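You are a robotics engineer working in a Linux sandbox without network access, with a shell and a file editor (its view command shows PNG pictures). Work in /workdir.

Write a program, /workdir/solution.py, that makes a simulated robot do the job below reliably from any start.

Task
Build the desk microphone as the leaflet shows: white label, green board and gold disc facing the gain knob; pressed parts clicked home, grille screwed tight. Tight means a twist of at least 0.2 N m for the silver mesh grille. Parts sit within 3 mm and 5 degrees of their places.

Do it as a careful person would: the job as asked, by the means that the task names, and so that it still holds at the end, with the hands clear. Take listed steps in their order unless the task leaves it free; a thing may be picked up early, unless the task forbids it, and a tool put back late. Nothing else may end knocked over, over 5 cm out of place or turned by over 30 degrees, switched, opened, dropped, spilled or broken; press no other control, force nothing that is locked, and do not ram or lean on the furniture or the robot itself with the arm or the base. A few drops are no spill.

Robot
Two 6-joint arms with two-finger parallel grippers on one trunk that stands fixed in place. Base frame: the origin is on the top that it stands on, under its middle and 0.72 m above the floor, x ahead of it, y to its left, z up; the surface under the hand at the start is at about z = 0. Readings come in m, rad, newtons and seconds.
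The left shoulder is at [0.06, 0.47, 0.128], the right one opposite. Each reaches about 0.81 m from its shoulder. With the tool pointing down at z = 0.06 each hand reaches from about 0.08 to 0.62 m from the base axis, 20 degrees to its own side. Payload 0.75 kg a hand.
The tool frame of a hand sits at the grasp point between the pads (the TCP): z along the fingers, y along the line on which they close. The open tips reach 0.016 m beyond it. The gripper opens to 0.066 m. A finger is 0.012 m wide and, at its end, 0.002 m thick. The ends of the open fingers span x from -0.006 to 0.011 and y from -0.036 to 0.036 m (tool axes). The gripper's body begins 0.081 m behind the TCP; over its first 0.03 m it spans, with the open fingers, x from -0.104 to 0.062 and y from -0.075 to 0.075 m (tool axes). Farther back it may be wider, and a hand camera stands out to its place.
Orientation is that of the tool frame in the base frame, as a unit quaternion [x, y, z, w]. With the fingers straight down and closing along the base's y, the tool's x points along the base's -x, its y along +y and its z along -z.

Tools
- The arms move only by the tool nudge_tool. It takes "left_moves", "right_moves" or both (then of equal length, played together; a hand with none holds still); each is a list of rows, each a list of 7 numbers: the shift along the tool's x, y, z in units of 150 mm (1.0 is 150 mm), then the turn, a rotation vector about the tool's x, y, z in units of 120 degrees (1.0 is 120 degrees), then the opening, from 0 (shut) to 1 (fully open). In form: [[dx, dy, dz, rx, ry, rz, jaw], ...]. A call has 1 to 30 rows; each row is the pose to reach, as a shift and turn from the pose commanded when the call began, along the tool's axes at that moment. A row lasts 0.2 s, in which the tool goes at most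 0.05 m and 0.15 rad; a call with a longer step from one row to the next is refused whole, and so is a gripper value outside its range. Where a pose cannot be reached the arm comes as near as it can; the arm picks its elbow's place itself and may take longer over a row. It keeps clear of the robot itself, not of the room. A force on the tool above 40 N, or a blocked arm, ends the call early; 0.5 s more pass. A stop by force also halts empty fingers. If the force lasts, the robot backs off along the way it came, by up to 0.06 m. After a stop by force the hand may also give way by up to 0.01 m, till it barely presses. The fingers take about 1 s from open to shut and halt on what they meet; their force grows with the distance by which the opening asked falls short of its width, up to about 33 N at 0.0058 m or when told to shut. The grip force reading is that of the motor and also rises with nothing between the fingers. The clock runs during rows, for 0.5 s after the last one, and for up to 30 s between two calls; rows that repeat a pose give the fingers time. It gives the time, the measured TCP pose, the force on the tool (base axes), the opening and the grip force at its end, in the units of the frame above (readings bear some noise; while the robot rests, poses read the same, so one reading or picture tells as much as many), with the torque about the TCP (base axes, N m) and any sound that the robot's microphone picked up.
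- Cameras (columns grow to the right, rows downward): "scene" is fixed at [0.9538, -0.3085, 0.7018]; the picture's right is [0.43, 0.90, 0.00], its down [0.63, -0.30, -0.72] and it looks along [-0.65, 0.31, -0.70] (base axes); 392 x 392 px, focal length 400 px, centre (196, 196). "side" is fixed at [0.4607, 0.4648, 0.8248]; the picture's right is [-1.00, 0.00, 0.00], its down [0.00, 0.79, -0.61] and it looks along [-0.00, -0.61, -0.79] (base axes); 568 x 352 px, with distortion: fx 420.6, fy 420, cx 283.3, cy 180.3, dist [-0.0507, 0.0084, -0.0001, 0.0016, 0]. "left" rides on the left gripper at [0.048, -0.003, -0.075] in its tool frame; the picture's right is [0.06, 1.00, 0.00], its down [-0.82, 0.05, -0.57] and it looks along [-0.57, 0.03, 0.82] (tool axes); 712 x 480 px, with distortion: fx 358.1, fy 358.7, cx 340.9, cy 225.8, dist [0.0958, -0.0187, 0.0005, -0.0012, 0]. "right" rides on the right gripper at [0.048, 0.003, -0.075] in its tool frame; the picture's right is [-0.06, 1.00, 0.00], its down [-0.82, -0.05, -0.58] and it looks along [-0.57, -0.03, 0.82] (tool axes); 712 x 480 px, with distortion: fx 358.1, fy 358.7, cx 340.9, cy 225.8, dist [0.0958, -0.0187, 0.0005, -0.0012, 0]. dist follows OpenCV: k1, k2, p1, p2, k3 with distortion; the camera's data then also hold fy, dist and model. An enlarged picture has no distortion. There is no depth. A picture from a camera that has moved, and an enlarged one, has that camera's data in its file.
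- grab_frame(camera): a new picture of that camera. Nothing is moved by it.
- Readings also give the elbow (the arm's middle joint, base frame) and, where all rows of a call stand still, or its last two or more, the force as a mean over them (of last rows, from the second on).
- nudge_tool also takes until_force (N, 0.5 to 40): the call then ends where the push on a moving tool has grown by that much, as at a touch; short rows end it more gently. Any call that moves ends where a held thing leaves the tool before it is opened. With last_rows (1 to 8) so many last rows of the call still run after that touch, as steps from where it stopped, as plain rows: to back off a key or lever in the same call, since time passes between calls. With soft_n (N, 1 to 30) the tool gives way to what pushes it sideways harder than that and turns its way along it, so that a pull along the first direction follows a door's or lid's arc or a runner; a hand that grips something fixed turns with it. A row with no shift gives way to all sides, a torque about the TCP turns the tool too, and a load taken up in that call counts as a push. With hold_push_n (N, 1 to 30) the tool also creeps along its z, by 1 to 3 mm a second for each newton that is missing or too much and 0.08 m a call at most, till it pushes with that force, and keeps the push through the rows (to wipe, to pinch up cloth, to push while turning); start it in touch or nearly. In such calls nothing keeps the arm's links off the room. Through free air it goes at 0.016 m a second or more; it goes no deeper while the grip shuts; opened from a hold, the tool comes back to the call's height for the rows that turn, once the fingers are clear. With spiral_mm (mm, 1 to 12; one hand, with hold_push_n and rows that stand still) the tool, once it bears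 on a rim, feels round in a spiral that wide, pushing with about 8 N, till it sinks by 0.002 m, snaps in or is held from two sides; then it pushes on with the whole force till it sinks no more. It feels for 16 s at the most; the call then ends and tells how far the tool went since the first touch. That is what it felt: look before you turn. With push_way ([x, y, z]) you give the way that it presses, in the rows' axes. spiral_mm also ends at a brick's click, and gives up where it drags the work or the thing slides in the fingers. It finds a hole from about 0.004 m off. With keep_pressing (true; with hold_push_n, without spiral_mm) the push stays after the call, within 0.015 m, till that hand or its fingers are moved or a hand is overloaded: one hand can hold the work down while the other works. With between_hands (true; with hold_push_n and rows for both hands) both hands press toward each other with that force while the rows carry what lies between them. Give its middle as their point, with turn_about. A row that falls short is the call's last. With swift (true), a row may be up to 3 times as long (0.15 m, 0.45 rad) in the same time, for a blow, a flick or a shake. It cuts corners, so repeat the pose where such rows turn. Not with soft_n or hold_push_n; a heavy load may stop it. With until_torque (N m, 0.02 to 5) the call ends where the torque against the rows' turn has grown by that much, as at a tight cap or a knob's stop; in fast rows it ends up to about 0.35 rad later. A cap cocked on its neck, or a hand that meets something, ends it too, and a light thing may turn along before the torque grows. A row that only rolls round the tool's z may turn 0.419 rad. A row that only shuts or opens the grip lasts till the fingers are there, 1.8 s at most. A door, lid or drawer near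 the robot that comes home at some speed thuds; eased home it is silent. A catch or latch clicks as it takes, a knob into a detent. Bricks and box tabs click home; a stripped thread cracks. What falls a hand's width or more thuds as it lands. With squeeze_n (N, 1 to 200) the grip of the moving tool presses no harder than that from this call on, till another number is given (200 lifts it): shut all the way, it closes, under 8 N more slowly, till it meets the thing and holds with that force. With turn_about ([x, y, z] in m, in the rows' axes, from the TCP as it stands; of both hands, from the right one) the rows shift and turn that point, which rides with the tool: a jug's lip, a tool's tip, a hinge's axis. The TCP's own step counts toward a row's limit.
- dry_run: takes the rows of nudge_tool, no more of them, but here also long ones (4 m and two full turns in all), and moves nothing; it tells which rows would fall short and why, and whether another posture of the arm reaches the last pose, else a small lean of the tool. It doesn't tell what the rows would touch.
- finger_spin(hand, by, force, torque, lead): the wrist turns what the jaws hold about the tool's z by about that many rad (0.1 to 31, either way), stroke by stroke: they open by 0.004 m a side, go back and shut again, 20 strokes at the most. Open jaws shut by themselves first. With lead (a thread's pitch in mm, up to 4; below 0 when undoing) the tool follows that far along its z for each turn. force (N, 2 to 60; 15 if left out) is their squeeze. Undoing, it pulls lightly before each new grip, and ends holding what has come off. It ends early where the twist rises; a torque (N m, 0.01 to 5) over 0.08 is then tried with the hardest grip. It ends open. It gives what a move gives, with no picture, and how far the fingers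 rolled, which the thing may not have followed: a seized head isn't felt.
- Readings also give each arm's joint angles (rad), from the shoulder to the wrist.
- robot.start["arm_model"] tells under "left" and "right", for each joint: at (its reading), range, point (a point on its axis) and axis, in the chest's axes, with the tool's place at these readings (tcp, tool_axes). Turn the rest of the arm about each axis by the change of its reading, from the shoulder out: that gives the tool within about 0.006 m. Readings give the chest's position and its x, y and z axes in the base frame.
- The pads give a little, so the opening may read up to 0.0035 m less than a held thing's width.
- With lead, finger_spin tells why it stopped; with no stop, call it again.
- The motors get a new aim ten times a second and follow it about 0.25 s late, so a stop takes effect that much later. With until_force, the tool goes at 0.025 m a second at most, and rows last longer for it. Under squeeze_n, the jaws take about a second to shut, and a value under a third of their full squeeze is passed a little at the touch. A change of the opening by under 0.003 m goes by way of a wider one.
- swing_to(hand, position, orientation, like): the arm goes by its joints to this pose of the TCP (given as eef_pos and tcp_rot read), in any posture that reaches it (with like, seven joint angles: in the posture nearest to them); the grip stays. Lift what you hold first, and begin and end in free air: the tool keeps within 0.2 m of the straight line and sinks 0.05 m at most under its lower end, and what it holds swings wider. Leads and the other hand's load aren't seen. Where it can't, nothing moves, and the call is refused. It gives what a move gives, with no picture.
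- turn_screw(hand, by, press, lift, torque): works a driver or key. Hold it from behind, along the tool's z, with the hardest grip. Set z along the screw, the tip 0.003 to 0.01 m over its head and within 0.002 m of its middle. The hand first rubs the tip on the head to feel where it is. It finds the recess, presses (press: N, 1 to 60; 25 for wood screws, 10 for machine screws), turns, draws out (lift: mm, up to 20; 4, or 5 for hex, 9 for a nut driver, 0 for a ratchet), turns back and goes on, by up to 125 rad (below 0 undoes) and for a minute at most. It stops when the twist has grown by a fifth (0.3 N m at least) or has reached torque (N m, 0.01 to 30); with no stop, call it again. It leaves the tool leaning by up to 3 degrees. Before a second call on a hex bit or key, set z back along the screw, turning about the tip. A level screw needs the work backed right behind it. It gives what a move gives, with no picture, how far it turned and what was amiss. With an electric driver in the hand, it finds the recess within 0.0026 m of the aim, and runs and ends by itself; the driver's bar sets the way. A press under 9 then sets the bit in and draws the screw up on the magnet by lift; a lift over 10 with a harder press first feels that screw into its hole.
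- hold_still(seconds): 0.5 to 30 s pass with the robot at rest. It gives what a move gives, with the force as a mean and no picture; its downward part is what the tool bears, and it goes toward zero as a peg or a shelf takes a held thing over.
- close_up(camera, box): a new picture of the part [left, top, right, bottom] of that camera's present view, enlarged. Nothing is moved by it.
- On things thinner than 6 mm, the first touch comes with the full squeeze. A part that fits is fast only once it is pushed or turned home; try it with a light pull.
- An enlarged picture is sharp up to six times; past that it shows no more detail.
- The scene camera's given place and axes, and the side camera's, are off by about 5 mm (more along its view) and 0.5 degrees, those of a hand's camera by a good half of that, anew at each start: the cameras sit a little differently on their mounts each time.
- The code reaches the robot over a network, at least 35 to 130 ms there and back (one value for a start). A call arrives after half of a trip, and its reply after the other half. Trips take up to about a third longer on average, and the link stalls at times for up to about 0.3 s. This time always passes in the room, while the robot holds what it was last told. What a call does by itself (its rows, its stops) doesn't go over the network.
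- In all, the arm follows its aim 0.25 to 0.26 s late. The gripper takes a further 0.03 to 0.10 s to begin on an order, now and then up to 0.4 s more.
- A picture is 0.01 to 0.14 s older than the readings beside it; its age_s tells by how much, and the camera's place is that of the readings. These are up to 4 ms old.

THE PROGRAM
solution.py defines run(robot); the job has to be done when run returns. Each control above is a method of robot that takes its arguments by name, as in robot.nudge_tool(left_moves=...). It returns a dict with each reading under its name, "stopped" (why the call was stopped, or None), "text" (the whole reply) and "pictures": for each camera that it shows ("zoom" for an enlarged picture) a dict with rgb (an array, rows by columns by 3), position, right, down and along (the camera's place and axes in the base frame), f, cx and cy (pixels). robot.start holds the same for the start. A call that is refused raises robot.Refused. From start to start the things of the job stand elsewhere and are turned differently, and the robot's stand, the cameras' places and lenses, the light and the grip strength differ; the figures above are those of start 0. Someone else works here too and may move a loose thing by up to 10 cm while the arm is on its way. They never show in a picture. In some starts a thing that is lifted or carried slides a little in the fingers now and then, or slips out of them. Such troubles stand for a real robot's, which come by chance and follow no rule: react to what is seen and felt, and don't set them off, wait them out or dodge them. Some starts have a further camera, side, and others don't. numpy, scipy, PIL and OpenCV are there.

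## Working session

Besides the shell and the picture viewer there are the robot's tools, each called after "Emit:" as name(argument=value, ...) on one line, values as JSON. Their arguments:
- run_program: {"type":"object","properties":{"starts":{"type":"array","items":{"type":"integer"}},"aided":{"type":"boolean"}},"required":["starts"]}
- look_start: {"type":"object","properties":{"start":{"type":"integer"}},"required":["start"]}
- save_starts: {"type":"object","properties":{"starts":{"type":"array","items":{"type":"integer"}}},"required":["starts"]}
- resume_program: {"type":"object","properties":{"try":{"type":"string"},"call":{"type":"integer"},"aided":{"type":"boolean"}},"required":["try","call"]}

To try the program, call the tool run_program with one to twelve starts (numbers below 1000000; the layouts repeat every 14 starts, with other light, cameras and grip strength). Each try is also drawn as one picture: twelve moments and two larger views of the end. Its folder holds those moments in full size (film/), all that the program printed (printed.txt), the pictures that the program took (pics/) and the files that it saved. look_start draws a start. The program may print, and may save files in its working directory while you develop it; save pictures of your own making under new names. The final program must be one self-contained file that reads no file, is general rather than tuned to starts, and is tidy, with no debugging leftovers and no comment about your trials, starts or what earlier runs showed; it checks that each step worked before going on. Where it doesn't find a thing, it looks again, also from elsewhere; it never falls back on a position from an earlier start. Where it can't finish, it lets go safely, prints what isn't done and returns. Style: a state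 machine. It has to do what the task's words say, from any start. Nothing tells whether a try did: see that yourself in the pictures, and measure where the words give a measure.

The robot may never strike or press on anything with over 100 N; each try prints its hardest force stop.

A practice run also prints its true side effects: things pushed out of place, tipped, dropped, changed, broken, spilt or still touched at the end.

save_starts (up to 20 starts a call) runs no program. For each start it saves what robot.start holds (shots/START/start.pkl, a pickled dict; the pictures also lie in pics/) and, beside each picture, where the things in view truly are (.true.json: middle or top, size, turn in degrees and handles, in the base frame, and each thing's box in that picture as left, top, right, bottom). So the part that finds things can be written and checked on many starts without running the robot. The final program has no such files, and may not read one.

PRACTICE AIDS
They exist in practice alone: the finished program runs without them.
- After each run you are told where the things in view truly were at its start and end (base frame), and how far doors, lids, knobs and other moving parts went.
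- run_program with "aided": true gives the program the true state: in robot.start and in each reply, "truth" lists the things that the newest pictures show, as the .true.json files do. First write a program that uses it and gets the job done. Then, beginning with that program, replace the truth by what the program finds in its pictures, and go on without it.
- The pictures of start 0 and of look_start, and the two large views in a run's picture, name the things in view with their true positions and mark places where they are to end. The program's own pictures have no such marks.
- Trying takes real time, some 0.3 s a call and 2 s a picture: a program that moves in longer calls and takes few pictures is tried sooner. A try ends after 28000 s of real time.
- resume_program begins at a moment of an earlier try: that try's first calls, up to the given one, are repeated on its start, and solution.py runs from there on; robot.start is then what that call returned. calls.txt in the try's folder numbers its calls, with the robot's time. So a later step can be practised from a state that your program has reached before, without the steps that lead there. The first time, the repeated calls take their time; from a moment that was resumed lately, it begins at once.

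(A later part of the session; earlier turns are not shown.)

```bash
cd /workdir && cat job.py
```

```text
from bench import *


# ---------------------------------------------------------------- the job

SETBACKS_PER_PART = 8
HOVER = 7 * MM
# Offsets to try when a part catches on a rim: mm away from the camera, and degrees about its axis.
TRIALS = [(0, 0), (0, 0), (1.3, 2), (-1.3, -2), (1.3, -2), (-1.3, 2)]
STROKE = 120 * DEG
TIGHT_READING = 0.42  # N m; the wrist's own friction is part of the reading


def sound(fit, support=0.3, count=30):
    return fit.support > support and fit.count > count


class Job:
    """A state machine. Each state is a method that returns the next one, or raises a Setback."""

    def __init__(self, robot):
        self.rig = Rig(robot)
        self.bench = Bench(self.rig)
        self.todo, self.setbacks = list(STEPS), 0
        self.arm = self.grip = self.origin = None
        self.seen = self.held = self.seat = None  # fits: the loose part, the part in the tool's frame, its seat
        self.gates, self.catches, self.left_at = [], 0, 0.0

    def run(self, state):
        while state:
            try:
                state = state()
            except (Setback, self.rig.robot.Refused) as trouble:
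                print(f"Setback: {trouble}")
                self.setbacks += 1
                remedy = getattr(trouble, "remedy", None) or self.recover
                endings = {self.give_up: self.finish, self.finish: self.report}
                state = endings.get(state, remedy if self.setbacks <= SETBACKS_PER_PART else self.give_up)

    @property
    def name(self):
        return self.todo[0]

    @property
    def part(self):
        return KIT[self.name]

    @property
    def step(self):
        return STEPS[self.name]

    @property
    def foot(self):
        return self.held.T[:3, 3]

    # ------------------------------------------------------------ seeing

    def look(self, points, cov):
        """A picture from the working hand that takes in the points, with room for their doubt."""
        picture = self.rig.look(self.arm.side, points, 5 * MM + 2.5 * np.sqrt(np.diag(cov)[:3].max()))
        if self.held:
            picture.screen += shifted(self.part.body, self.arm.tool @ self.held.T)
        return picture

    def discover(self, name, frame=np.eye(4)):
        """Sights a thing at its place, and corrects that place and the arm's error. Gives the fit of a frame on the thing."""
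        body, T = shifted(self.bench.body(name), inverse(frame)), self.bench.places[name] @ frame
        for unsure in (4 * MM, 20 * MM):
            sigmas = [unsure, unsure, 0.2 * MM, 0, 0, unsure / 0.1]
            cov = self.arm.sight_doubt(T[:3, 3]) + np.diag(np.square(sigmas))
            fit = locate(self.look(corners(shifted(body, T)), cov), body, T, cov)
            if sound(fit, count=80):
                fit.T = self.arm.learn(fit.T, T, sigmas[:5] + [sigmas[5] if KIT[name].keyed else 9])
                self.bench.settle(name, fit.T @ inverse(frame))
                return fit
        del self.bench.places[name]
        self.arm.error_cov = self.arm.error_cov + FIRST_ERROR / 4
        raise Setback(f"the {KIT[name].title} isn't where it was")

    def follow_up(self, body, fit):
        """Sights a body anew after a short move."""
        cov = fit.cov + doubt(1.2 * MM, 0.6 * DEG)
        new = locate(self.look(corners(shifted(body, fit.T)), cov), body, fit.T, cov)
        if not sound(new, 0.2):
            raise Setback(f"the camera has lost the {self.part.title}")
        return new

    def holding(self):
        return self.held is not None and abs(self.arm.width - span(self.name, self.grip) + 1 * MM) < 4 * MM

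    def load(self):
        return corners(shifted(self.part.body, self.held.T)) if self.held else ()

    def refit_held(self, points=(), beside=()):
        """Finds how the part sits in the fingers, in a picture that also shows the points. Gives the picture."""
        arm, body = self.arm, self.part.body
        if not self.holding():
            raise Setback(f"the {self.part.title} isn't in the fingers")
        picture = self.rig.look(arm.side, np.array([*carry(arm.tool, self.load()), *points]), 8 * MM)
        T, fingers_only = arm.tool @ self.held.T, picture.screen
        picture.screen = fingers_only + list(beside)
        lever = T[:3, 3] - carry(arm.tool, PAD)
        fit = locate(picture, body, T, doubt(0.7 * MM, 1.2 * DEG, lever))
        if fit.support < 0.8 * self.held.support:
            fit = max(fit, locate(picture, body, T, doubt(3 * MM, 6 * DEG, lever)), key=lambda option: option.support + 0.04 * (option is fit))
        if not sound(fit, 0.15):
            raise Setback(f"the camera doesn't see how the {self.part.title} sits in the fingers")
        self.held = Fit(inverse(arm.tool) @ fit.T, fit.cov, fit.support)
        picture.screen = fingers_only + shifted(body, fit.T)
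        return picture

    def measure(self):
        """Sights the held part and its seat in one picture."""
        body, cov = shifted(self.bench.body("stand"), inverse(self.part.seat)), self.seat.cov + doubt(0.6 * MM, 0.3 * DEG)
        around = carry(self.seat.T, [(x, y, z) for x in (-0.035, 0.035) for y in (-0.035, 0.035) for z in (-0.025, 0.01)])
        fit = locate(self.refit_held(around, shifted(body, self.seat.T)), body, self.seat.T, cov)
        if fit.count > 50 and fit.support < 0.15:
            raise Setback(f"the camera has lost the seat of the {self.part.title}")
        self.seat = fit if sound(fit) else Fit(self.seat.T, cov)

    def gap(self):
        """The held part's height above its seat."""
        return (inverse(self.seat.T) @ self.arm.tool @ self.held.T)[2, 3]

    def askew(self):
        return lean_of(self.grip @ self.held.T) > 15 * DEG

    # ------------------------------------------------------------ moving

    def goal(self, gap):
        """The tool's pose that holds the part in line with its seat, that far above it."""
        shift, angle = TRIALS[self.catches]
        T = pose(shift * MM * level(heading_of(-self.arm.tool[:3, 0]))) @ self.seat.T @ pose((0, 0, gap))
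        return spun(T, angle * DEG if self.part.keyed else yaw_of(inverse(T) @ self.arm.tool @ self.held.T)) @ inverse(self.held.T)

    def descend(self, goal, point, rounds=3):
        for _ in range(rounds):
            if (carry(self.arm.tool, point) - carry(goal, point))[2] > 0.7 * MM:
                self.arm.lower(point, carry(goal, point)[2])

    def close_in(self, body, grip, point):
        """Brings the open fingers round a sighted body, and shuts them."""
        def goal():
            at = carry(grip, point)
            return pose(carry(self.seen.T, at) - turn(UP * yaw_of(self.seen.T)) @ at, turn(UP * yaw_of(self.seen.T))) @ grip

        for back in (0.035, 0):
            self.arm.move(self.arm.above(backed(goal(), back), point, HOVER))
            self.seen = self.follow_up(body, self.seen)
        self.arm.trim(goal(), point, 0.9 * MM)
        self.descend(goal(), point)
        self.seen = self.follow_up(body, self.seen)
        self.arm.set_jaw(0)

    def take_hold(self):
        self.close_in(self.part.body, self.grip, PAD)
        self.held = Fit(inverse(self.arm.tool) @ self.seen.T, self.seen.cov, 1.0)
        if not self.holding():
            raise Setback(f"the fingers have missed the {self.part.title}")

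    def hover(self, gap):
        return self.arm.above(self.goal(gap), self.foot, HOVER)

    def slide_to(self, gap):
        """Moves the part along its seat's axis until it hovers over that height."""
        while not gap + 3 * MM < self.gap() < gap + HOVER + 5 * MM:
            before = self.gap()
            self.arm.move(self.hover(max(gap, before - HOVER - 0.016)), pace=6 * MM)
            self.measure()
            if before < gap + HOVER:
                break
            if self.gap() > max(before - 5 * MM, gap + HOVER + 5 * MM) or self.askew():
                raise Setback(f"the {self.part.title} doesn't slide down")

    def push_until(self, done, forces):
        for force in forces:
            if done() or self.askew():
                break
            self.arm.push(self.arm.joints_for(self.goal(self.gap()), self.arm.q), force, self.foot)
            self.measure()
        return done()

    def let_go(self, width):
        self.arm.ramp(self.arm.q, 3)
        self.arm.set_jaw(width)
        self.held = None
        self.back_off()

    def back_off(self, distance=0.035):
        T = backed(self.arm.tool, distance)
        if self.arm.posture(T)[1] < FULL_REACH:
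            self.arm.move(T, pace=8 * MM)
        else:
            self.arm.lower(np.zeros(3), T[2, 3])

    def put_back(self):
        """Sets the held part down where it was taken from, so that it rights itself in the fingers."""
        pads = carry(inverse(self.held.T), PAD) - carry(self.grip, PAD)
        goal = self.origin @ pose(pads) @ self.grip
        self.bench.travel(self.arm, raised(goal, 0.04), self.load())
        self.arm.move(self.arm.above(goal, PAD, 2 * HOVER))
        self.descend(goal, PAD)
        self.bench.settle(self.name, self.origin)
        self.let_go(opening(self.name, self.grip))

    def employ(self, arm):
        """Makes this the working arm; at its first use it finds its bearings from the stand."""
        for other in self.rig.arms.values():
            if other is not arm:
                self.bench.park(other)
        self.arm = arm
        if not arm.oriented:
            stand = self.bench.places["stand"][:3, 3]
            top = corners(self.bench.body("stand"))[:, 2].max()
            view = pose(stand) @ grip_pose(max(top, 0.09), 25 * DEG, heading_of(stand - arm.shoulder))
            arm.jaw = 1.0
            self.bench.travel(arm, viewpoint(view))
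            if not arm.calibrate():
                raise Setback(f"the {arm.side} camera doesn't make out its fingers")
            self.discover("stand")
            arm.oriented = True

    # ------------------------------------------------------------ states

    def search(self):
        """Looks, with the arms out of the way, for all the things whose places aren't known."""
        for arm in self.rig.arms.values():
            self.bench.park(arm, self.load() if arm is self.arm else ())
        loose = [name for name in self.todo[bool(self.held):] if name not in self.bench.seats]
        free_arms = [arm for arm in self.rig.arms.values() if not (self.held and arm is self.arm)]
        self.bench.find([name for name in ["stand", *loose] if name not in self.bench.places], free_arms)
        for name in ("stand", self.name):
            if name in ["stand", *loose] and name not in self.bench.places:
                raise Setback(f"the {KIT[name].title} is nowhere to be seen")
        return self.choose

    def choose(self):
        if not self.todo:
            return self.finish
        if "stand" not in self.bench.places:
            return self.search
        if self.held:
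            return self.carry
        if self.name in self.bench.seats:
            return self.inspect
        if self.name not in self.bench.places:
            return self.search
        arm, self.grip = self.bench.plan_grip(self.name, self.arm)
        self.employ(arm)
        return self.approach

    def approach(self):
        self.origin, self.seat = self.bench.places[self.name], None
        self.arm.jaw = opening(self.name, self.grip) / OPEN_WIDTH
        self.bench.travel(self.arm, backed(self.origin @ self.grip, VIEW_BACK))
        self.seen = self.discover(self.name)
        if np.linalg.norm(self.seen.T[:3, 3] - self.origin[:3, 3]) > 0.015:
            raise Setback(f"the {self.part.title} has shifted", self.choose)
        return self.grasp

    def grasp(self):
        self.take_hold()
        self.origin = self.bench.places.pop(self.name)
        self.arm.move(raised(self.arm.tool, 0.03), pace=0.01)
        self.refit_held()
        return self.carry

    def carry(self):
        self.seat = None
        overlook = None if self.askew() else self.bench.plan_overlook(self.arm, self.name, self.held.T)
        if overlook is None:
            self.put_back()
            raise Setback(f"the {self.part.title} has to be gripped anew")
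        self.bench.travel(self.arm, overlook, self.load())
        self.refit_held()
        self.gates, self.catches, self.rig.clicked = [gate * MM for gate in self.step.gates], 0, False
        self.seat = self.discover("stand", self.part.seat)
        self.arm.move(self.goal(self.gates[0] + LEEWAY), self.hover(self.gates[0]))
        self.measure()
        return self.align

    def align(self):
        gate = self.gates[0]
        self.slide_to(gate)
        for _ in range(3):
            if self.arm.aimed(self.goal(gate), self.foot, 0.9 * MM):
                break
            self.arm.trim(self.goal(gate), self.foot, 0.7 * MM)
            self.measure()
        return self.enter

    def enter(self):
        """Lowers the part past the next rim. If it catches, it is helped in only when it is well in line."""
        gate = self.gates[0]
        self.descend(self.goal(max(gate - 5 * MM, self.step.thread * MM)), self.foot, 1)
        self.measure()
        forces = (7, 11) if self.arm.aimed(self.goal(self.gap()), self.foot, 1.8 * MM) else ()
        if self.push_until(lambda: self.gap() < gate - 2.8 * MM or self.rig.clicked, forces):
            self.gates = [] if self.rig.clicked else self.gates[1:]
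            return self.align if self.gates else self.press
        if self.catches + 1 == len(TRIALS) or self.askew():
            raise Setback(f"the {self.part.title} keeps catching on a rim")
        self.catches += 1
        return self.align

    def press(self):
        rest = self.step.thread * MM
        if self.gap() > rest + HOVER + 5 * MM:
            self.slide_to(rest)
        if self.gap() > rest + 3 * MM:
            self.descend(self.goal(rest), self.foot, 1)
            self.measure()
        if self.step.clicks:
            home = self.push_until(lambda: self.rig.clicked, (11, 16, 21, 26, 30))
        else:
            self.push_until(lambda: False, (7,))
            home = self.push_until(lambda: self.gap() < rest + 2 * MM, (11, 15, 19))
        if not home:
            raise Setback(f"the {self.part.title} doesn't go home")
        return self.release

    def release(self):
        self.left_at = max(self.gap(), 0)
        self.grip = inverse(self.seat.T @ pose((0, 0, self.gap()))) @ self.arm.tool
        self.bench.seats[self.name] = self.part.seat @ pose((0, 0, self.step.thread * MM))
        self.let_go(opening(self.name, self.grip))
        return self.inspect

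    def sight_on_stand(self, heights):
        """Sights the part near one of these heights over its seat. Gives its pose from the seat, or None."""
        body, others = self.part.body, shifted(self.bench.body("stand", without=self.name), inverse(self.part.seat))
        self.seat = self.discover("stand", self.part.seat)
        guesses = [pose((0, 0, height)) for height in heights]
        picture = self.rig.look(self.arm.side, corners([piece for T in guesses for piece in shifted(body, self.seat.T @ T)]), 0.03)
        fingers_only = picture.screen
        picture.screen = fingers_only + shifted(body, self.seat.T @ guesses[0])
        base = locate(picture, others, self.seat.T, doubt(1 * MM, 0.3 * DEG)).T
        picture.screen = fingers_only + shifted(others, base)
        fits = [locate(picture, body, base @ T, doubt([0.5 * MM, 0.5 * MM, 2.5 * MM], 1.5 * DEG)) for T in guesses]
        self.seen = max(fits, key=lambda fit: fit.support)
        return inverse(base) @ self.seen.T if sound(self.seen, 0.2) else None

    def inspect(self):
        """Checks that the part is down on its seat, or on its thread, and in line."""
        rest = (self.bench.seats[self.name] - self.part.seat)[2, 3]
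        self.bench.travel(self.arm, viewpoint(self.bench.places["stand"] @ self.part.seat @ pose((0, 0, self.left_at)) @ self.grip))
        off = self.sight_on_stand([rest] if self.left_at < rest + 2.5 * MM else [rest, self.left_at])
        if off is not None:
            aside, height, lean = np.hypot(*off[:2, 3]), off[2, 3], lean_of(off)
            print(f"The {self.part.title} is {aside / MM:.1f} mm beside and {height / MM:.1f} mm above its place, and leans {lean / DEG:.1f} degrees.")
        if self.rig.clicked if self.step.clicks else off is not None and max(aside, height - rest) < 2.6 * MM and lean < 4.5 * DEG:
            return self.screw if rest else self.advance
        if off is not None:
            raise Setback(f"the {self.part.title} isn't home", self.regrip)
        del self.bench.seats[self.name]
        raise Setback(f"the {self.part.title} isn't on the stand", self.search)

    def regrip(self):
        """Takes hold again of a part that is on the stand but not home."""
        self.take_hold()
        del self.bench.seats[self.name]
        self.measure()
        self.gates, self.catches = [gate * MM for gate in self.step.gates if gate * MM < self.gap() + 2.8 * MM], 0
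        return self.align if self.gates else self.press

    def screw(self):
        """Grips the part from straight above, to turn it by the wrist."""
        frame = self.bench.seats[self.name]
        axis = self.bench.places["stand"] @ frame
        arm = min(self.rig.arms.values(), key=lambda arm: np.linalg.norm((axis[:3, 3] - arm.shoulder)[:2]))
        heading = heading_of(axis[:3, 3] - arm.shoulder) - yaw_of(axis)
        above = pose(UP * 0.032, hand_frame(heading, 0))
        if arm.posture(axis @ above)[1] > FULL_REACH:
            raise Setback(f"the {self.part.title} is out of reach from above")
        self.employ(arm)
        arm.jaw, self.grip, self.left_at = 1.0, grip_pose(0.02, 25 * DEG, heading), 0.0
        self.bench.travel(arm, viewpoint(axis @ self.grip))
        self.seen = self.discover("stand", frame)
        self.close_in(shifted(self.bench.body("stand"), inverse(frame)), above, np.zeros(3))
        return self.turn

    def turn(self):
        arm, q = self.arm, self.arm.q.copy()
        for _ in range(12):
            self.roll_back(q, -STROKE)
            arm.set_jaw(0)
            if abs(arm.width - 2 * self.part.radius + 1 * MM) > 4 * MM:
                raise Setback(f"the fingers have missed the {self.part.title}")
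            while q[ROLL] < STROKE - 5 * DEG:
                rows = int(np.ceil(min(STROKE - q[ROLL], STROKE) / (4.1 * DEG)))
                q[ROLL] = min(q[ROLL] + STROKE, STROKE)
                if not arm.push(q, 5, np.zeros(3), rows, until_torque=0.2) and self.tighten(q):
                    self.bench.seats[self.name] = self.part.seat
                    self.roll_back(q, 0)
                    arm.move(backed(self.seen.T @ self.grip, VIEW_BACK))
                    return self.inspect
        raise Setback(f"the {self.part.title} doesn't get tight")

    def roll_back(self, q, roll):
        self.arm.ramp(self.arm.q, 2)
        self.arm.set_jaw(OPEN_WIDTH)
        q[ROLL] = roll
        if not self.arm.ramp(q, int(abs(roll - self.arm.q[ROLL]) / 0.14) + 2):
            raise Setback(f"the {self.arm.side} arm was stopped")

    def tighten(self, q):
        """Turns on degree by degree, and tells whether the twist then shows the part to be tight."""
        q[ROLL], twists = self.arm.q[ROLL], []
        while len(twists) < 16 and max(twists, default=0) < TIGHT_READING:
            q[ROLL] += 1 * DEG
            self.arm.push(q, 5, np.zeros(3), 3)
            twists.append(self.arm.moment[2])
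        print(f"The twist reads {max(twists):.2f} N m.")
        return max(twists) >= TIGHT_READING or np.median(twists[-5:]) > 0.33

    def advance(self):
        print(f"The {self.part.title} is in place.")
        self.todo, self.setbacks, self.seat = self.todo[1:], 0, None
        return self.choose

    def committed(self):
        """Whether the part last held is on the stand, so that it had best be left there."""
        return self.held and self.seat and (len(self.gates) < len(self.step.gates) or not self.holding())

    def recover(self):
        """Gets the hand clear, with the part if it still holds it."""
        if self.committed():
            return self.release
        if self.holding():
            self.arm.move(raised(self.arm.tool, LEEWAY), pace=6 * MM)
        elif self.arm and self.arm.jaw == 0:
            self.let_go(OPEN_WIDTH)
        elif self.arm and self.arm.tool[2, 3] < 0.24:
            self.back_off()
        return self.choose

    def give_up(self):
        if self.holding() and not self.committed():
            self.arm.move(raised(self.arm.tool, LEEWAY), pace=6 * MM)
            self.put_back()
        return self.finish

    def finish(self):
        if self.arm and self.arm.jaw == 0:
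            self.let_go(OPEN_WIDTH)
        for arm in self.rig.arms.values():
            self.bench.park(arm)
        return self.report

    def report(self):
        print("Not done: " + ", ".join(KIT[name].title for name in self.todo) if self.todo else "The microphone is built.")


def run(robot):
    job = Job(robot)
    job.run(job.search)
```

```bash
cd /workdir && cat vision.py
```

```text
import re
from typing import NamedTuple

import cv2
import numpy as np
from scipy.ndimage import distance_transform_edt, maximum_filter, uniform_filter1d
from scipy.spatial import ConvexHull
from scipy.spatial.transform import Rotation

MM = 0.001
DEG = np.pi / 180
UP = np.array([0.0, 0.0, 1.0])


# ---------------------------------------------------------------- rigid poses

def pose(position=(0, 0, 0), rotation=None):
    T = np.eye(4)
    T[:3, 3] = position
    if rotation is not None:
        T[:3, :3] = rotation
    return T


def turn(vector):
    return Rotation.from_rotvec(vector).as_matrix()


def turn_vector(R):
    return Rotation.from_matrix(R).as_rotvec()


def upright(position, yaw=0.0):
    return pose(position, turn(UP * yaw))


def inverse(T):
    return pose(-T[:3, :3].T @ T[:3, 3], T[:3, :3].T)


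def carry(T, points):
    return np.asarray(points) @ T[:3, :3].T + T[:3, 3]


def nudged(T, step):
    """T shifted by step[:3] and turned about its own origin by step[3:], both in base axes."""
    return pose(T[:3, 3] + step[:3], turn(step[3:]) @ T[:3, :3])


def step_between(A, B):
    """The step for which nudged(A, step) is B."""
    return np.r_[B[:3, 3] - A[:3, 3], turn_vector(B[:3, :3] @ A[:3, :3].T)]


def unit(v):
    return v / np.maximum(np.linalg.norm(v, axis=-1, keepdims=True), 1e-12)


def wrap(angle):
    return (angle + np.pi) % (2 * np.pi) - np.pi


def yaw_of(T):
    return np.arctan2(T[1, 0] - T[0, 1], T[0, 0] + T[1, 1])


def heading_of(vector):
    return np.arctan2(vector[1], vector[0])


def level(heading):
    return np.array([np.cos(heading), np.sin(heading), 0])


def lean_of(T):
    return np.arccos(np.clip(T[2, 2], -1, 1))


def doubt(shift, tilt, lever=(0, 0, 0)):
    """Covariance of a step: standard shifts, and standard turns about a pivot `lever` behind the origin."""
    A = np.eye(6)
    A[:3, 3:] = np.cross(np.eye(3), lever).T
    return A @ np.diag(np.r_[np.ones(3) * shift, np.ones(3) * tilt] ** 2) @ A.T


# ---------------------------------------------------------------- solids

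class Lathe:
    """A surface of revolution. The (radius, height) profile, in mm, has the material on its left."""

    def __init__(self, colour, profile, place=None, smooth=False, arc=np.pi):
        self.colour, self.smooth, self.arc = colour, smooth, arc
        self.place = np.eye(4) if place is None else place
        self.profile = np.array(profile, float) * MM
        run = unit(np.diff(self.profile, axis=0))
        self.normals = np.c_[run[:, 1], -run[:, 0]]

    def cast(self, eye, rays):
        """How far along each ray the surface is first met."""
        o, d = carry(inverse(self.place), eye), rays @ self.place[:3, :3]
        first = np.full(len(d), np.inf)
        with np.errstate(all="ignore"):
            for (r0, z0), (r1, z1) in zip(self.profile[:-1], self.profile[1:]):
                if abs(z1 - z0) < 1e-7:
                    t = (z0 - o[2]) / d[:, 2]
                    r = np.hypot(o[0] + t * d[:, 0], o[1] + t * d[:, 1])
                    first = np.where((t > 0) & (t < first) & ((r - r0) * (r - r1) <= 0), t, first)
                    continue
                slope = (r1 - r0) / (z1 - z0)
                r, dr = r0 + slope * (o[2] - z0), slope * d[:, 2]
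                a = d[:, 0] ** 2 + d[:, 1] ** 2 - dr ** 2
                b = o[0] * d[:, 0] + o[1] * d[:, 1] - r * dr
                root = np.sqrt(b * b - a * (o[0] ** 2 + o[1] ** 2 - r * r))
                for t in ((-b - root) / a, (-b + root) / a):
                    z = o[2] + t * d[:, 2]
                    met = (t > 0) & (t < first) & ((z - z0) * (z - z1) <= 0)
                    if self.arc < np.pi:
                        met &= abs(np.arctan2(o[0] + t * d[:, 0], -o[1] - t * d[:, 1])) < self.arc
                    first = np.where(met, t, first)
        return first

    def edges(self, eye, spacing):
        """Rows of point, tangent, outward direction and weight along the rims and outlines."""
        o, rows = carry(inverse(self.place), eye), []
        closed = np.allclose(self.profile[0], self.profile[-1])
        last = len(self.normals) - 1

        def add(angle, r, z, tangent, normal, weight):
            out = np.c_[np.sin(angle), -np.cos(angle), 0 * angle]
            if tangent is None:
                along = np.cross(UP, out)
            else:
                along = out * tangent[0] + UP * tangent[1]
            rows.append(np.c_[out * np.c_[r] + UP * np.c_[z], along, out * normal[0] + UP * normal[1], weight + 0 * angle])

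        for i, (r, z) in enumerate(self.profile[:-1] if closed else self.profile):
            if r < 1e-6:
                continue
            sides = self.normals[[i - 1 if i or closed else 0, min(i, last)]]
            count = int(2 * self.arc * r / spacing) + 6
            angle = ((np.arange(count) + 0.5) / count * 2 - 1) * self.arc
            reach = o[0] * np.sin(angle) - o[1] * np.cos(angle) - r
            faces = sum((n[0] * reach + n[1] * (o[2] - z) > 0).astype(int) for n in sides)
            add(angle, r, z, None, unit(sides.sum(0)), np.array([0, 1, 0 if self.smooth else 0.6])[faces])
        for p, q, n in zip(self.profile[:-1], self.profile[1:], self.normals):
            if n[0] < 1e-3:
                continue
            count = int(np.linalg.norm(q - p) / spacing + 0.5)
            r, z = (p + np.c_[(np.arange(count) + 0.5) / max(count, 1)] * (q - p)).T
            cosine = (n[0] * p[0] + n[1] * (p[1] - o[2])) / (n[0] * max(np.hypot(o[0], o[1]), 1e-9))
            for side in (-1, 1):
                if self.arc < np.pi:
                    add(np.full(count, side * self.arc), r, z, unit(q - p), n, 1.0)
                else:
                    angle = np.arctan2(o[0], -o[1]) + side * np.arccos(np.clip(cosine, -1, 1))
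                    add(np.full(count, angle), r, z, unit(q - p), n, float(abs(cosine) < 1))
        return moved_edges(self.place, np.concatenate(rows))

    def corners(self):
        angle = np.arange(12) * np.pi / 6
        return carry(self.place, [(r * np.sin(a), r * np.cos(a), z) for r, z in self.profile for a in angle])


class Block:
    """A convex solid with flat faces, given by its corners in mm."""

    def __init__(self, colour, corners):
        self.colour = colour
        self.points = np.array(corners, float) * MM
        hull = ConvexHull(self.points)
        self.planes = np.unique(hull.equations.round(7), axis=0)
        self.creases = []
        for i, (face, beside) in enumerate(zip(hull.simplices, hull.neighbors)):
            for k, j in enumerate(beside):
                if i < j and hull.equations[i, :3] @ hull.equations[j, :3] < 0.995:
                    self.creases.append((*sorted(np.delete(face, k)), hull.equations[i], hull.equations[j]))
        self.creases.sort(key=lambda crease: crease[:2])

    def cast(self, eye, rays):
        gap, rate = self.planes @ np.r_[eye, 1], rays @ self.planes[:, :3].T
        t = -gap / np.where(abs(rate) < 1e-12, 1e-12, rate)
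        enter = np.where(rate <= -1e-12, t, 0).max(1)
        leave = np.where(rate > -1e-12, t, np.inf).min(1)
        return np.where(enter < leave, enter, np.inf)

    def edges(self, eye, spacing):
        rows = []
        for i, j, a, b in self.creases:
            p, q = self.points[i], self.points[j]
            count = int(np.linalg.norm(q - p) / spacing + 0.5)
            faces = int(a @ np.r_[eye, 1] > 0) + int(b @ np.r_[eye, 1] > 0)
            rest = np.r_[unit(q - p), unit(a[:3] + b[:3]), (0, 1, 0.6)[faces]]
            rows.append(np.c_[p + np.c_[(np.arange(count) + 0.5) / max(count, 1)] * (q - p), np.tile(rest, (count, 1))])
        return np.concatenate(rows)

    def corners(self):
        return self.points


def moved_edges(T, rows):
    R = T[:3, :3]
    return np.c_[carry(T, rows[:, :3]), rows[:, 3:6] @ R.T, rows[:, 6:9] @ R.T, rows[:, 9]]


def box(colour, xs, ys, zs):
    return Block(colour, [(x, y, z) for x in xs for y in ys for z in zs])


def peg(colour, half, foot, top, chamfer):
    levels = ((half, foot), (half, top - chamfer), (half - chamfer, top))
    return Block(colour, [(x * h, y * h, z) for h, z in levels for x in (-1, 1) for y in (-1, 1)])


def rod(colour, radius, foot, top, place=None):
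    return Lathe(colour, [(0, foot), (radius, foot), (radius, top), (0, top)], place)


def sleeve(colour, inner, outer, foot, top):
    return Lathe(colour, [(inner, foot), (outer, foot), (outer, top), (inner, top), (inner, foot)])


def placed(solids, T):
    """A body: a list of (solid, pose) pairs."""
    return [(solid, T) for solid in solids]


def shifted(body, T):
    return [(solid, T @ at) for solid, at in body]


def cast(body, eye, rays):
    """For each ray, how far it goes before it meets the body, and the number of the solid that it meets."""
    if not body:
        return np.full(len(rays), np.inf), np.zeros(len(rays), int)
    each = np.array([solid.cast(carry(inverse(at), eye), rays @ at[:3, :3]) for solid, at in body])
    return each.min(0), each.argmin(0)


def corners(body):
    return np.concatenate([carry(at, solid.corners()) for solid, at in body])


# ---------------------------------------------------------------- pictures

class Picture:
    """An undistorted picture with its camera; `screen` is whatever may hide things in it."""

    def __init__(self, rgb, camera, f, centre, screen=()):
        self.rgb, self.camera, self.f, self.centre = rgb, camera, f, np.array(centre, float)
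        self.eye, self.screen = camera[:3, 3], list(screen)
        self.size = np.array(rgb.shape[1::-1])
        self.smooth = cv2.GaussianBlur(rgb.astype(np.float32), (0, 0), 0.8)
        self.slopes = [cv2.Sobel(self.smooth, cv2.CV_32F, *order, scale=1 / 8) for order in ((1, 0), (0, 1))]

    def reduced(self, factor):
        size = np.maximum((self.size / factor).round().astype(int), 8)
        scale = size[0] / self.size[0]
        rgb = cv2.warpAffine(cv2.GaussianBlur(self.rgb, (0, 0), 0.4 * factor),
                             np.array([[scale, 0, 0], [0, scale, 0]]), tuple(int(v) for v in size))
        return Picture(rgb, self.camera, self.f * scale, self.centre * scale, self.screen)

    def project(self, points):
        local = carry(inverse(self.camera), points)
        return self.centre + self.f * local[..., :2] / np.maximum(local[..., 2:], 1e-3)

    def rays(self, pixels):
        return np.c_[(pixels - self.centre) / self.f, np.ones(len(pixels))] @ self.camera[:3, :3].T

    def holds(self, pixels, border=3):
        return ((pixels > border) & (pixels < self.size - 1 - border)).all(-1)

    def pixel_rates(self, points, origin):
        """How the pixels of points change with a step of their body about its origin."""
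        local = carry(inverse(self.camera), points)
        axes = self.camera[:3, :3].T
        rate = self.f / local[:, 2, None, None] * (axes[:2] - local[:, :2, None] / local[:, 2, None, None] * axes[2])
        return np.concatenate([rate, np.cross((points - origin)[:, None], rate)], 2)


def sample(image, pixels):
    return cv2.remap(image, pixels.astype(np.float32), None, cv2.INTER_LINEAR, borderMode=cv2.BORDER_CONSTANT)


class Outline:
    """The edges that a body at pose T shows in a picture, as points with normals."""

    def __init__(self, picture, body, T, spacing=5.0, border=3):
        self.picture = picture
        body = shifted(body, T)
        distance = np.linalg.norm(corners(body) - picture.eye, axis=1).mean()
        rows = np.concatenate([moved_edges(at, solid.edges(carry(inverse(at), picture.eye), spacing * distance / picture.f))
                               for solid, at in body])
        shown = (rows[:, 9] > 0) & picture.holds(picture.project(rows[:, :3]), border)
        probe = rows[shown, :3] + 0.2 * MM * rows[shown, 6:9]
        shown[shown] = cast(body + picture.screen, picture.eye, probe - picture.eye)[0] > 1
        self.shown, rows = shown, rows[shown]
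        self.points, self.pixels = rows[:, :3], picture.project(rows[:, :3])
        self.rates = picture.pixel_rates(self.points, T[:3, 3])
        along = np.einsum("nij,nj->ni", self.rates[:, :, :3], rows[:, 3:6])
        self.weights = rows[:, 9] * np.minimum(np.linalg.norm(along, axis=1) * distance / picture.f + 0.2, 1)
        self.tangents = unit(along)
        self.normals = self.tangents[:, ::-1] * (-1, 1)
        self.jacobian = np.einsum("ni,nij->nj", self.normals, self.rates)

    def candidates(self, reach, keep=6):
        """Offsets and strengths (0 to 1) of the picture's edges along each normal."""
        offsets = np.arange(-reach - 1, reach + 1.1, 0.5)
        line = self.pixels[:, None] + offsets[:, None] * self.normals[:, None]
        gx, gy = (sum(sample(slope, line + k * self.tangents[:, None]) for k in (-1.5, 0, 1.5)) / 3
                  for slope in self.picture.slopes)
        across, along = (np.sqrt(((gx * v[:, 0, None, None] + gy * v[:, 1, None, None]) ** 2).mean(2))
                         for v in (self.normals, self.tangents))
        contrast = np.maximum(across - 1.5 * along - 0.4 * uniform_filter1d(across, 21, axis=1) - 0.3, 0)
        before, here, after = across[:, :-2], across[:, 1:-1], across[:, 2:]
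        strength = np.where((here > before) & (here >= after), (contrast / (contrast + 3.0))[:, 1:-1], 0)
        places = offsets[1:-1] + 0.25 * (before - after) / np.minimum(before - 2 * here + after, -1e-6)
        best = np.argsort(-strength, axis=1)[:, :keep]
        strength = np.take_along_axis(strength, best, 1)
        return np.where(strength > 0, np.take_along_axis(places, best, 1), 1e3), strength


class Fit:
    """A fitted pose with its covariance, the share of the model's edges that were found, and their number."""

    def __init__(self, T, cov, support=0.0, count=0):
        self.T, self.cov, self.support, self.count = T, cov, support, count


def refine(pictures, body, T, prior, cov, scatter=None, rounds=3):
    """Pulls the body's edges onto the pictures' edges, from T and from starts scattered about it."""
    stiffness, rng = np.linalg.inv(cov), np.random.default_rng(0)
    fit = Fit(T, cov)
    for _ in range(rounds):
        outlines = [o for o in (Outline(p, body, fit.T) for p in pictures) if len(o.points)]
        if sum(len(o.points) for o in outlines) < 12:
            return Fit(T, cov)
        J = np.concatenate([o.jacobian for o in outlines])
        weights = np.concatenate([o.weights for o in outlines])
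        spread = 0.5 if scatter is None else np.percentile(np.sqrt(np.einsum("ni,ij,nj->n", J, scatter, J)), 80)
        places, strengths = map(np.concatenate, zip(*(o.candidates(int(min(3 * spread + 3, 30))) for o in outlines)))
        off, trust = step_between(prior, fit.T), min(1.0, 120 / weights.sum())

        def match(steps, width):
            miss = places - (steps @ J.T)[:, :, None]
            pull = strengths * np.exp(-0.5 * (miss / width) ** 2)
            best = pull.argmax(2)[:, :, None]
            return np.take_along_axis(pull, best, 2)[:, :, 0] * weights, np.take_along_axis(miss, best, 2)[:, :, 0]

        def merit(steps, width):
            return match(steps, width)[0].sum(1) * trust - 0.5 * np.einsum("ki,ij,kj->k", steps + off, stiffness, steps + off)

        steps = np.zeros((1, 6))
        widths = [1.5, 1.0, 0.8]
        if scatter is not None:
            width = max(1.5, spread / 2)
            steps = np.r_[steps, rng.multivariate_normal(np.zeros(6), scatter, 400, method="eigh")]
            steps = steps[np.argsort(-merit(steps, width))[:16]]
            widths = list(np.geomspace(width, 0.8, 8))
        for width in widths:
            pull, miss = match(steps, width)
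            pull *= trust / width ** 2
            H = np.einsum("kn,ni,nj->kij", pull, J, J, optimize=True) + stiffness
            steps = steps + np.linalg.solve(H, ((pull * miss) @ J - (steps + off) @ stiffness)[:, :, None])[:, :, 0]
        best = merit(steps, 1.0).argmax()
        support = match(steps[best:best + 1], 1.0)[0].sum() / weights.sum()
        fit = Fit(nudged(fit.T, steps[best]), np.linalg.inv(H[best]), support, len(J))
        scatter = None
    return fit


def best_shifts(picture, outline, reach, count):
    """The shifts in the picture at which the outline finds most edges of its own direction."""
    gx, gy = picture.slopes
    maps, pad = [], reach + 40
    for angle in np.arange(8) * np.pi / 8:
        c, s = np.float32(np.cos(angle)), np.float32(np.sin(angle))
        contrast = np.maximum(np.sqrt(((c * gx + s * gy) ** 2).mean(2)) - np.sqrt(((c * gy - s * gx) ** 2).mean(2)), 0)
        strength = cv2.GaussianBlur(cv2.dilate(contrast / (contrast + 5), np.ones((3, 3))), (0, 0), 0.8)
        maps.append(np.pad(strength - 0.5 * cv2.blur(strength, (15, 15)), pad, constant_values=0.05))
    bins = np.round(np.arctan2(outline.normals[:, 1], outline.normals[:, 0]) * 8 / np.pi).astype(int) % 8
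    score = np.zeros((2 * reach + 1, 2 * reach + 1))
    for (u, v), k, weight in zip(outline.pixels.round().astype(int) + pad, bins, outline.weights):
        score += weight * maps[k][v - reach:v + reach + 1, u - reach:u + reach + 1]
    rows, columns = np.nonzero(score == maximum_filter(score, 7))
    order = np.argsort(-score[rows, columns])[:count]
    return np.c_[columns[order], rows[order]] - reach


def locate(picture, body, T, cov, tries=4):
    """Finds the body in the picture, given a guess T of covariance cov."""
    outline = Outline(picture, body, T)
    if len(outline.points) < 12:
        return Fit(T, cov)
    rate = outline.rates.mean(0)
    common = rate @ cov @ rate.T
    spread = np.sqrt(np.linalg.eigvalsh(common)[-1])
    if spread < 3:
        return refine([picture], body, T, T, cov, cov)
    extent = np.ptp(outline.pixels, axis=0).max()
    factor = np.clip(min(spread / 5, extent / 70), 1, 4)
    small = picture.reduced(factor) if factor > 1.2 else picture
    factor = picture.f / small.f
    gain = cov @ rate.T @ np.linalg.inv(common + np.eye(2) * (1.5 * factor) ** 2)
    rest = cov - gain @ rate @ cov
    shifts = best_shifts(small, Outline(small, body, T, 3.0, -10), int(min(3.5 * spread / factor + 2, 150)), tries)
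    fits = [refine([small], body, nudged(T, gain @ shift * factor), T, cov, rest, 2) for shift in shifts]
    stiffness = np.linalg.inv(cov)

    def worth(fit):
        off = step_between(T, fit.T)
        return fit.support * min(1.0, 0.5 + fit.count / max(f.count + 1 for f in fits)) - 0.002 * off @ stiffness @ off

    best = max(fits, key=worth)
    return refine([picture], body, best.T, T, cov, 4 * best.cov)
```

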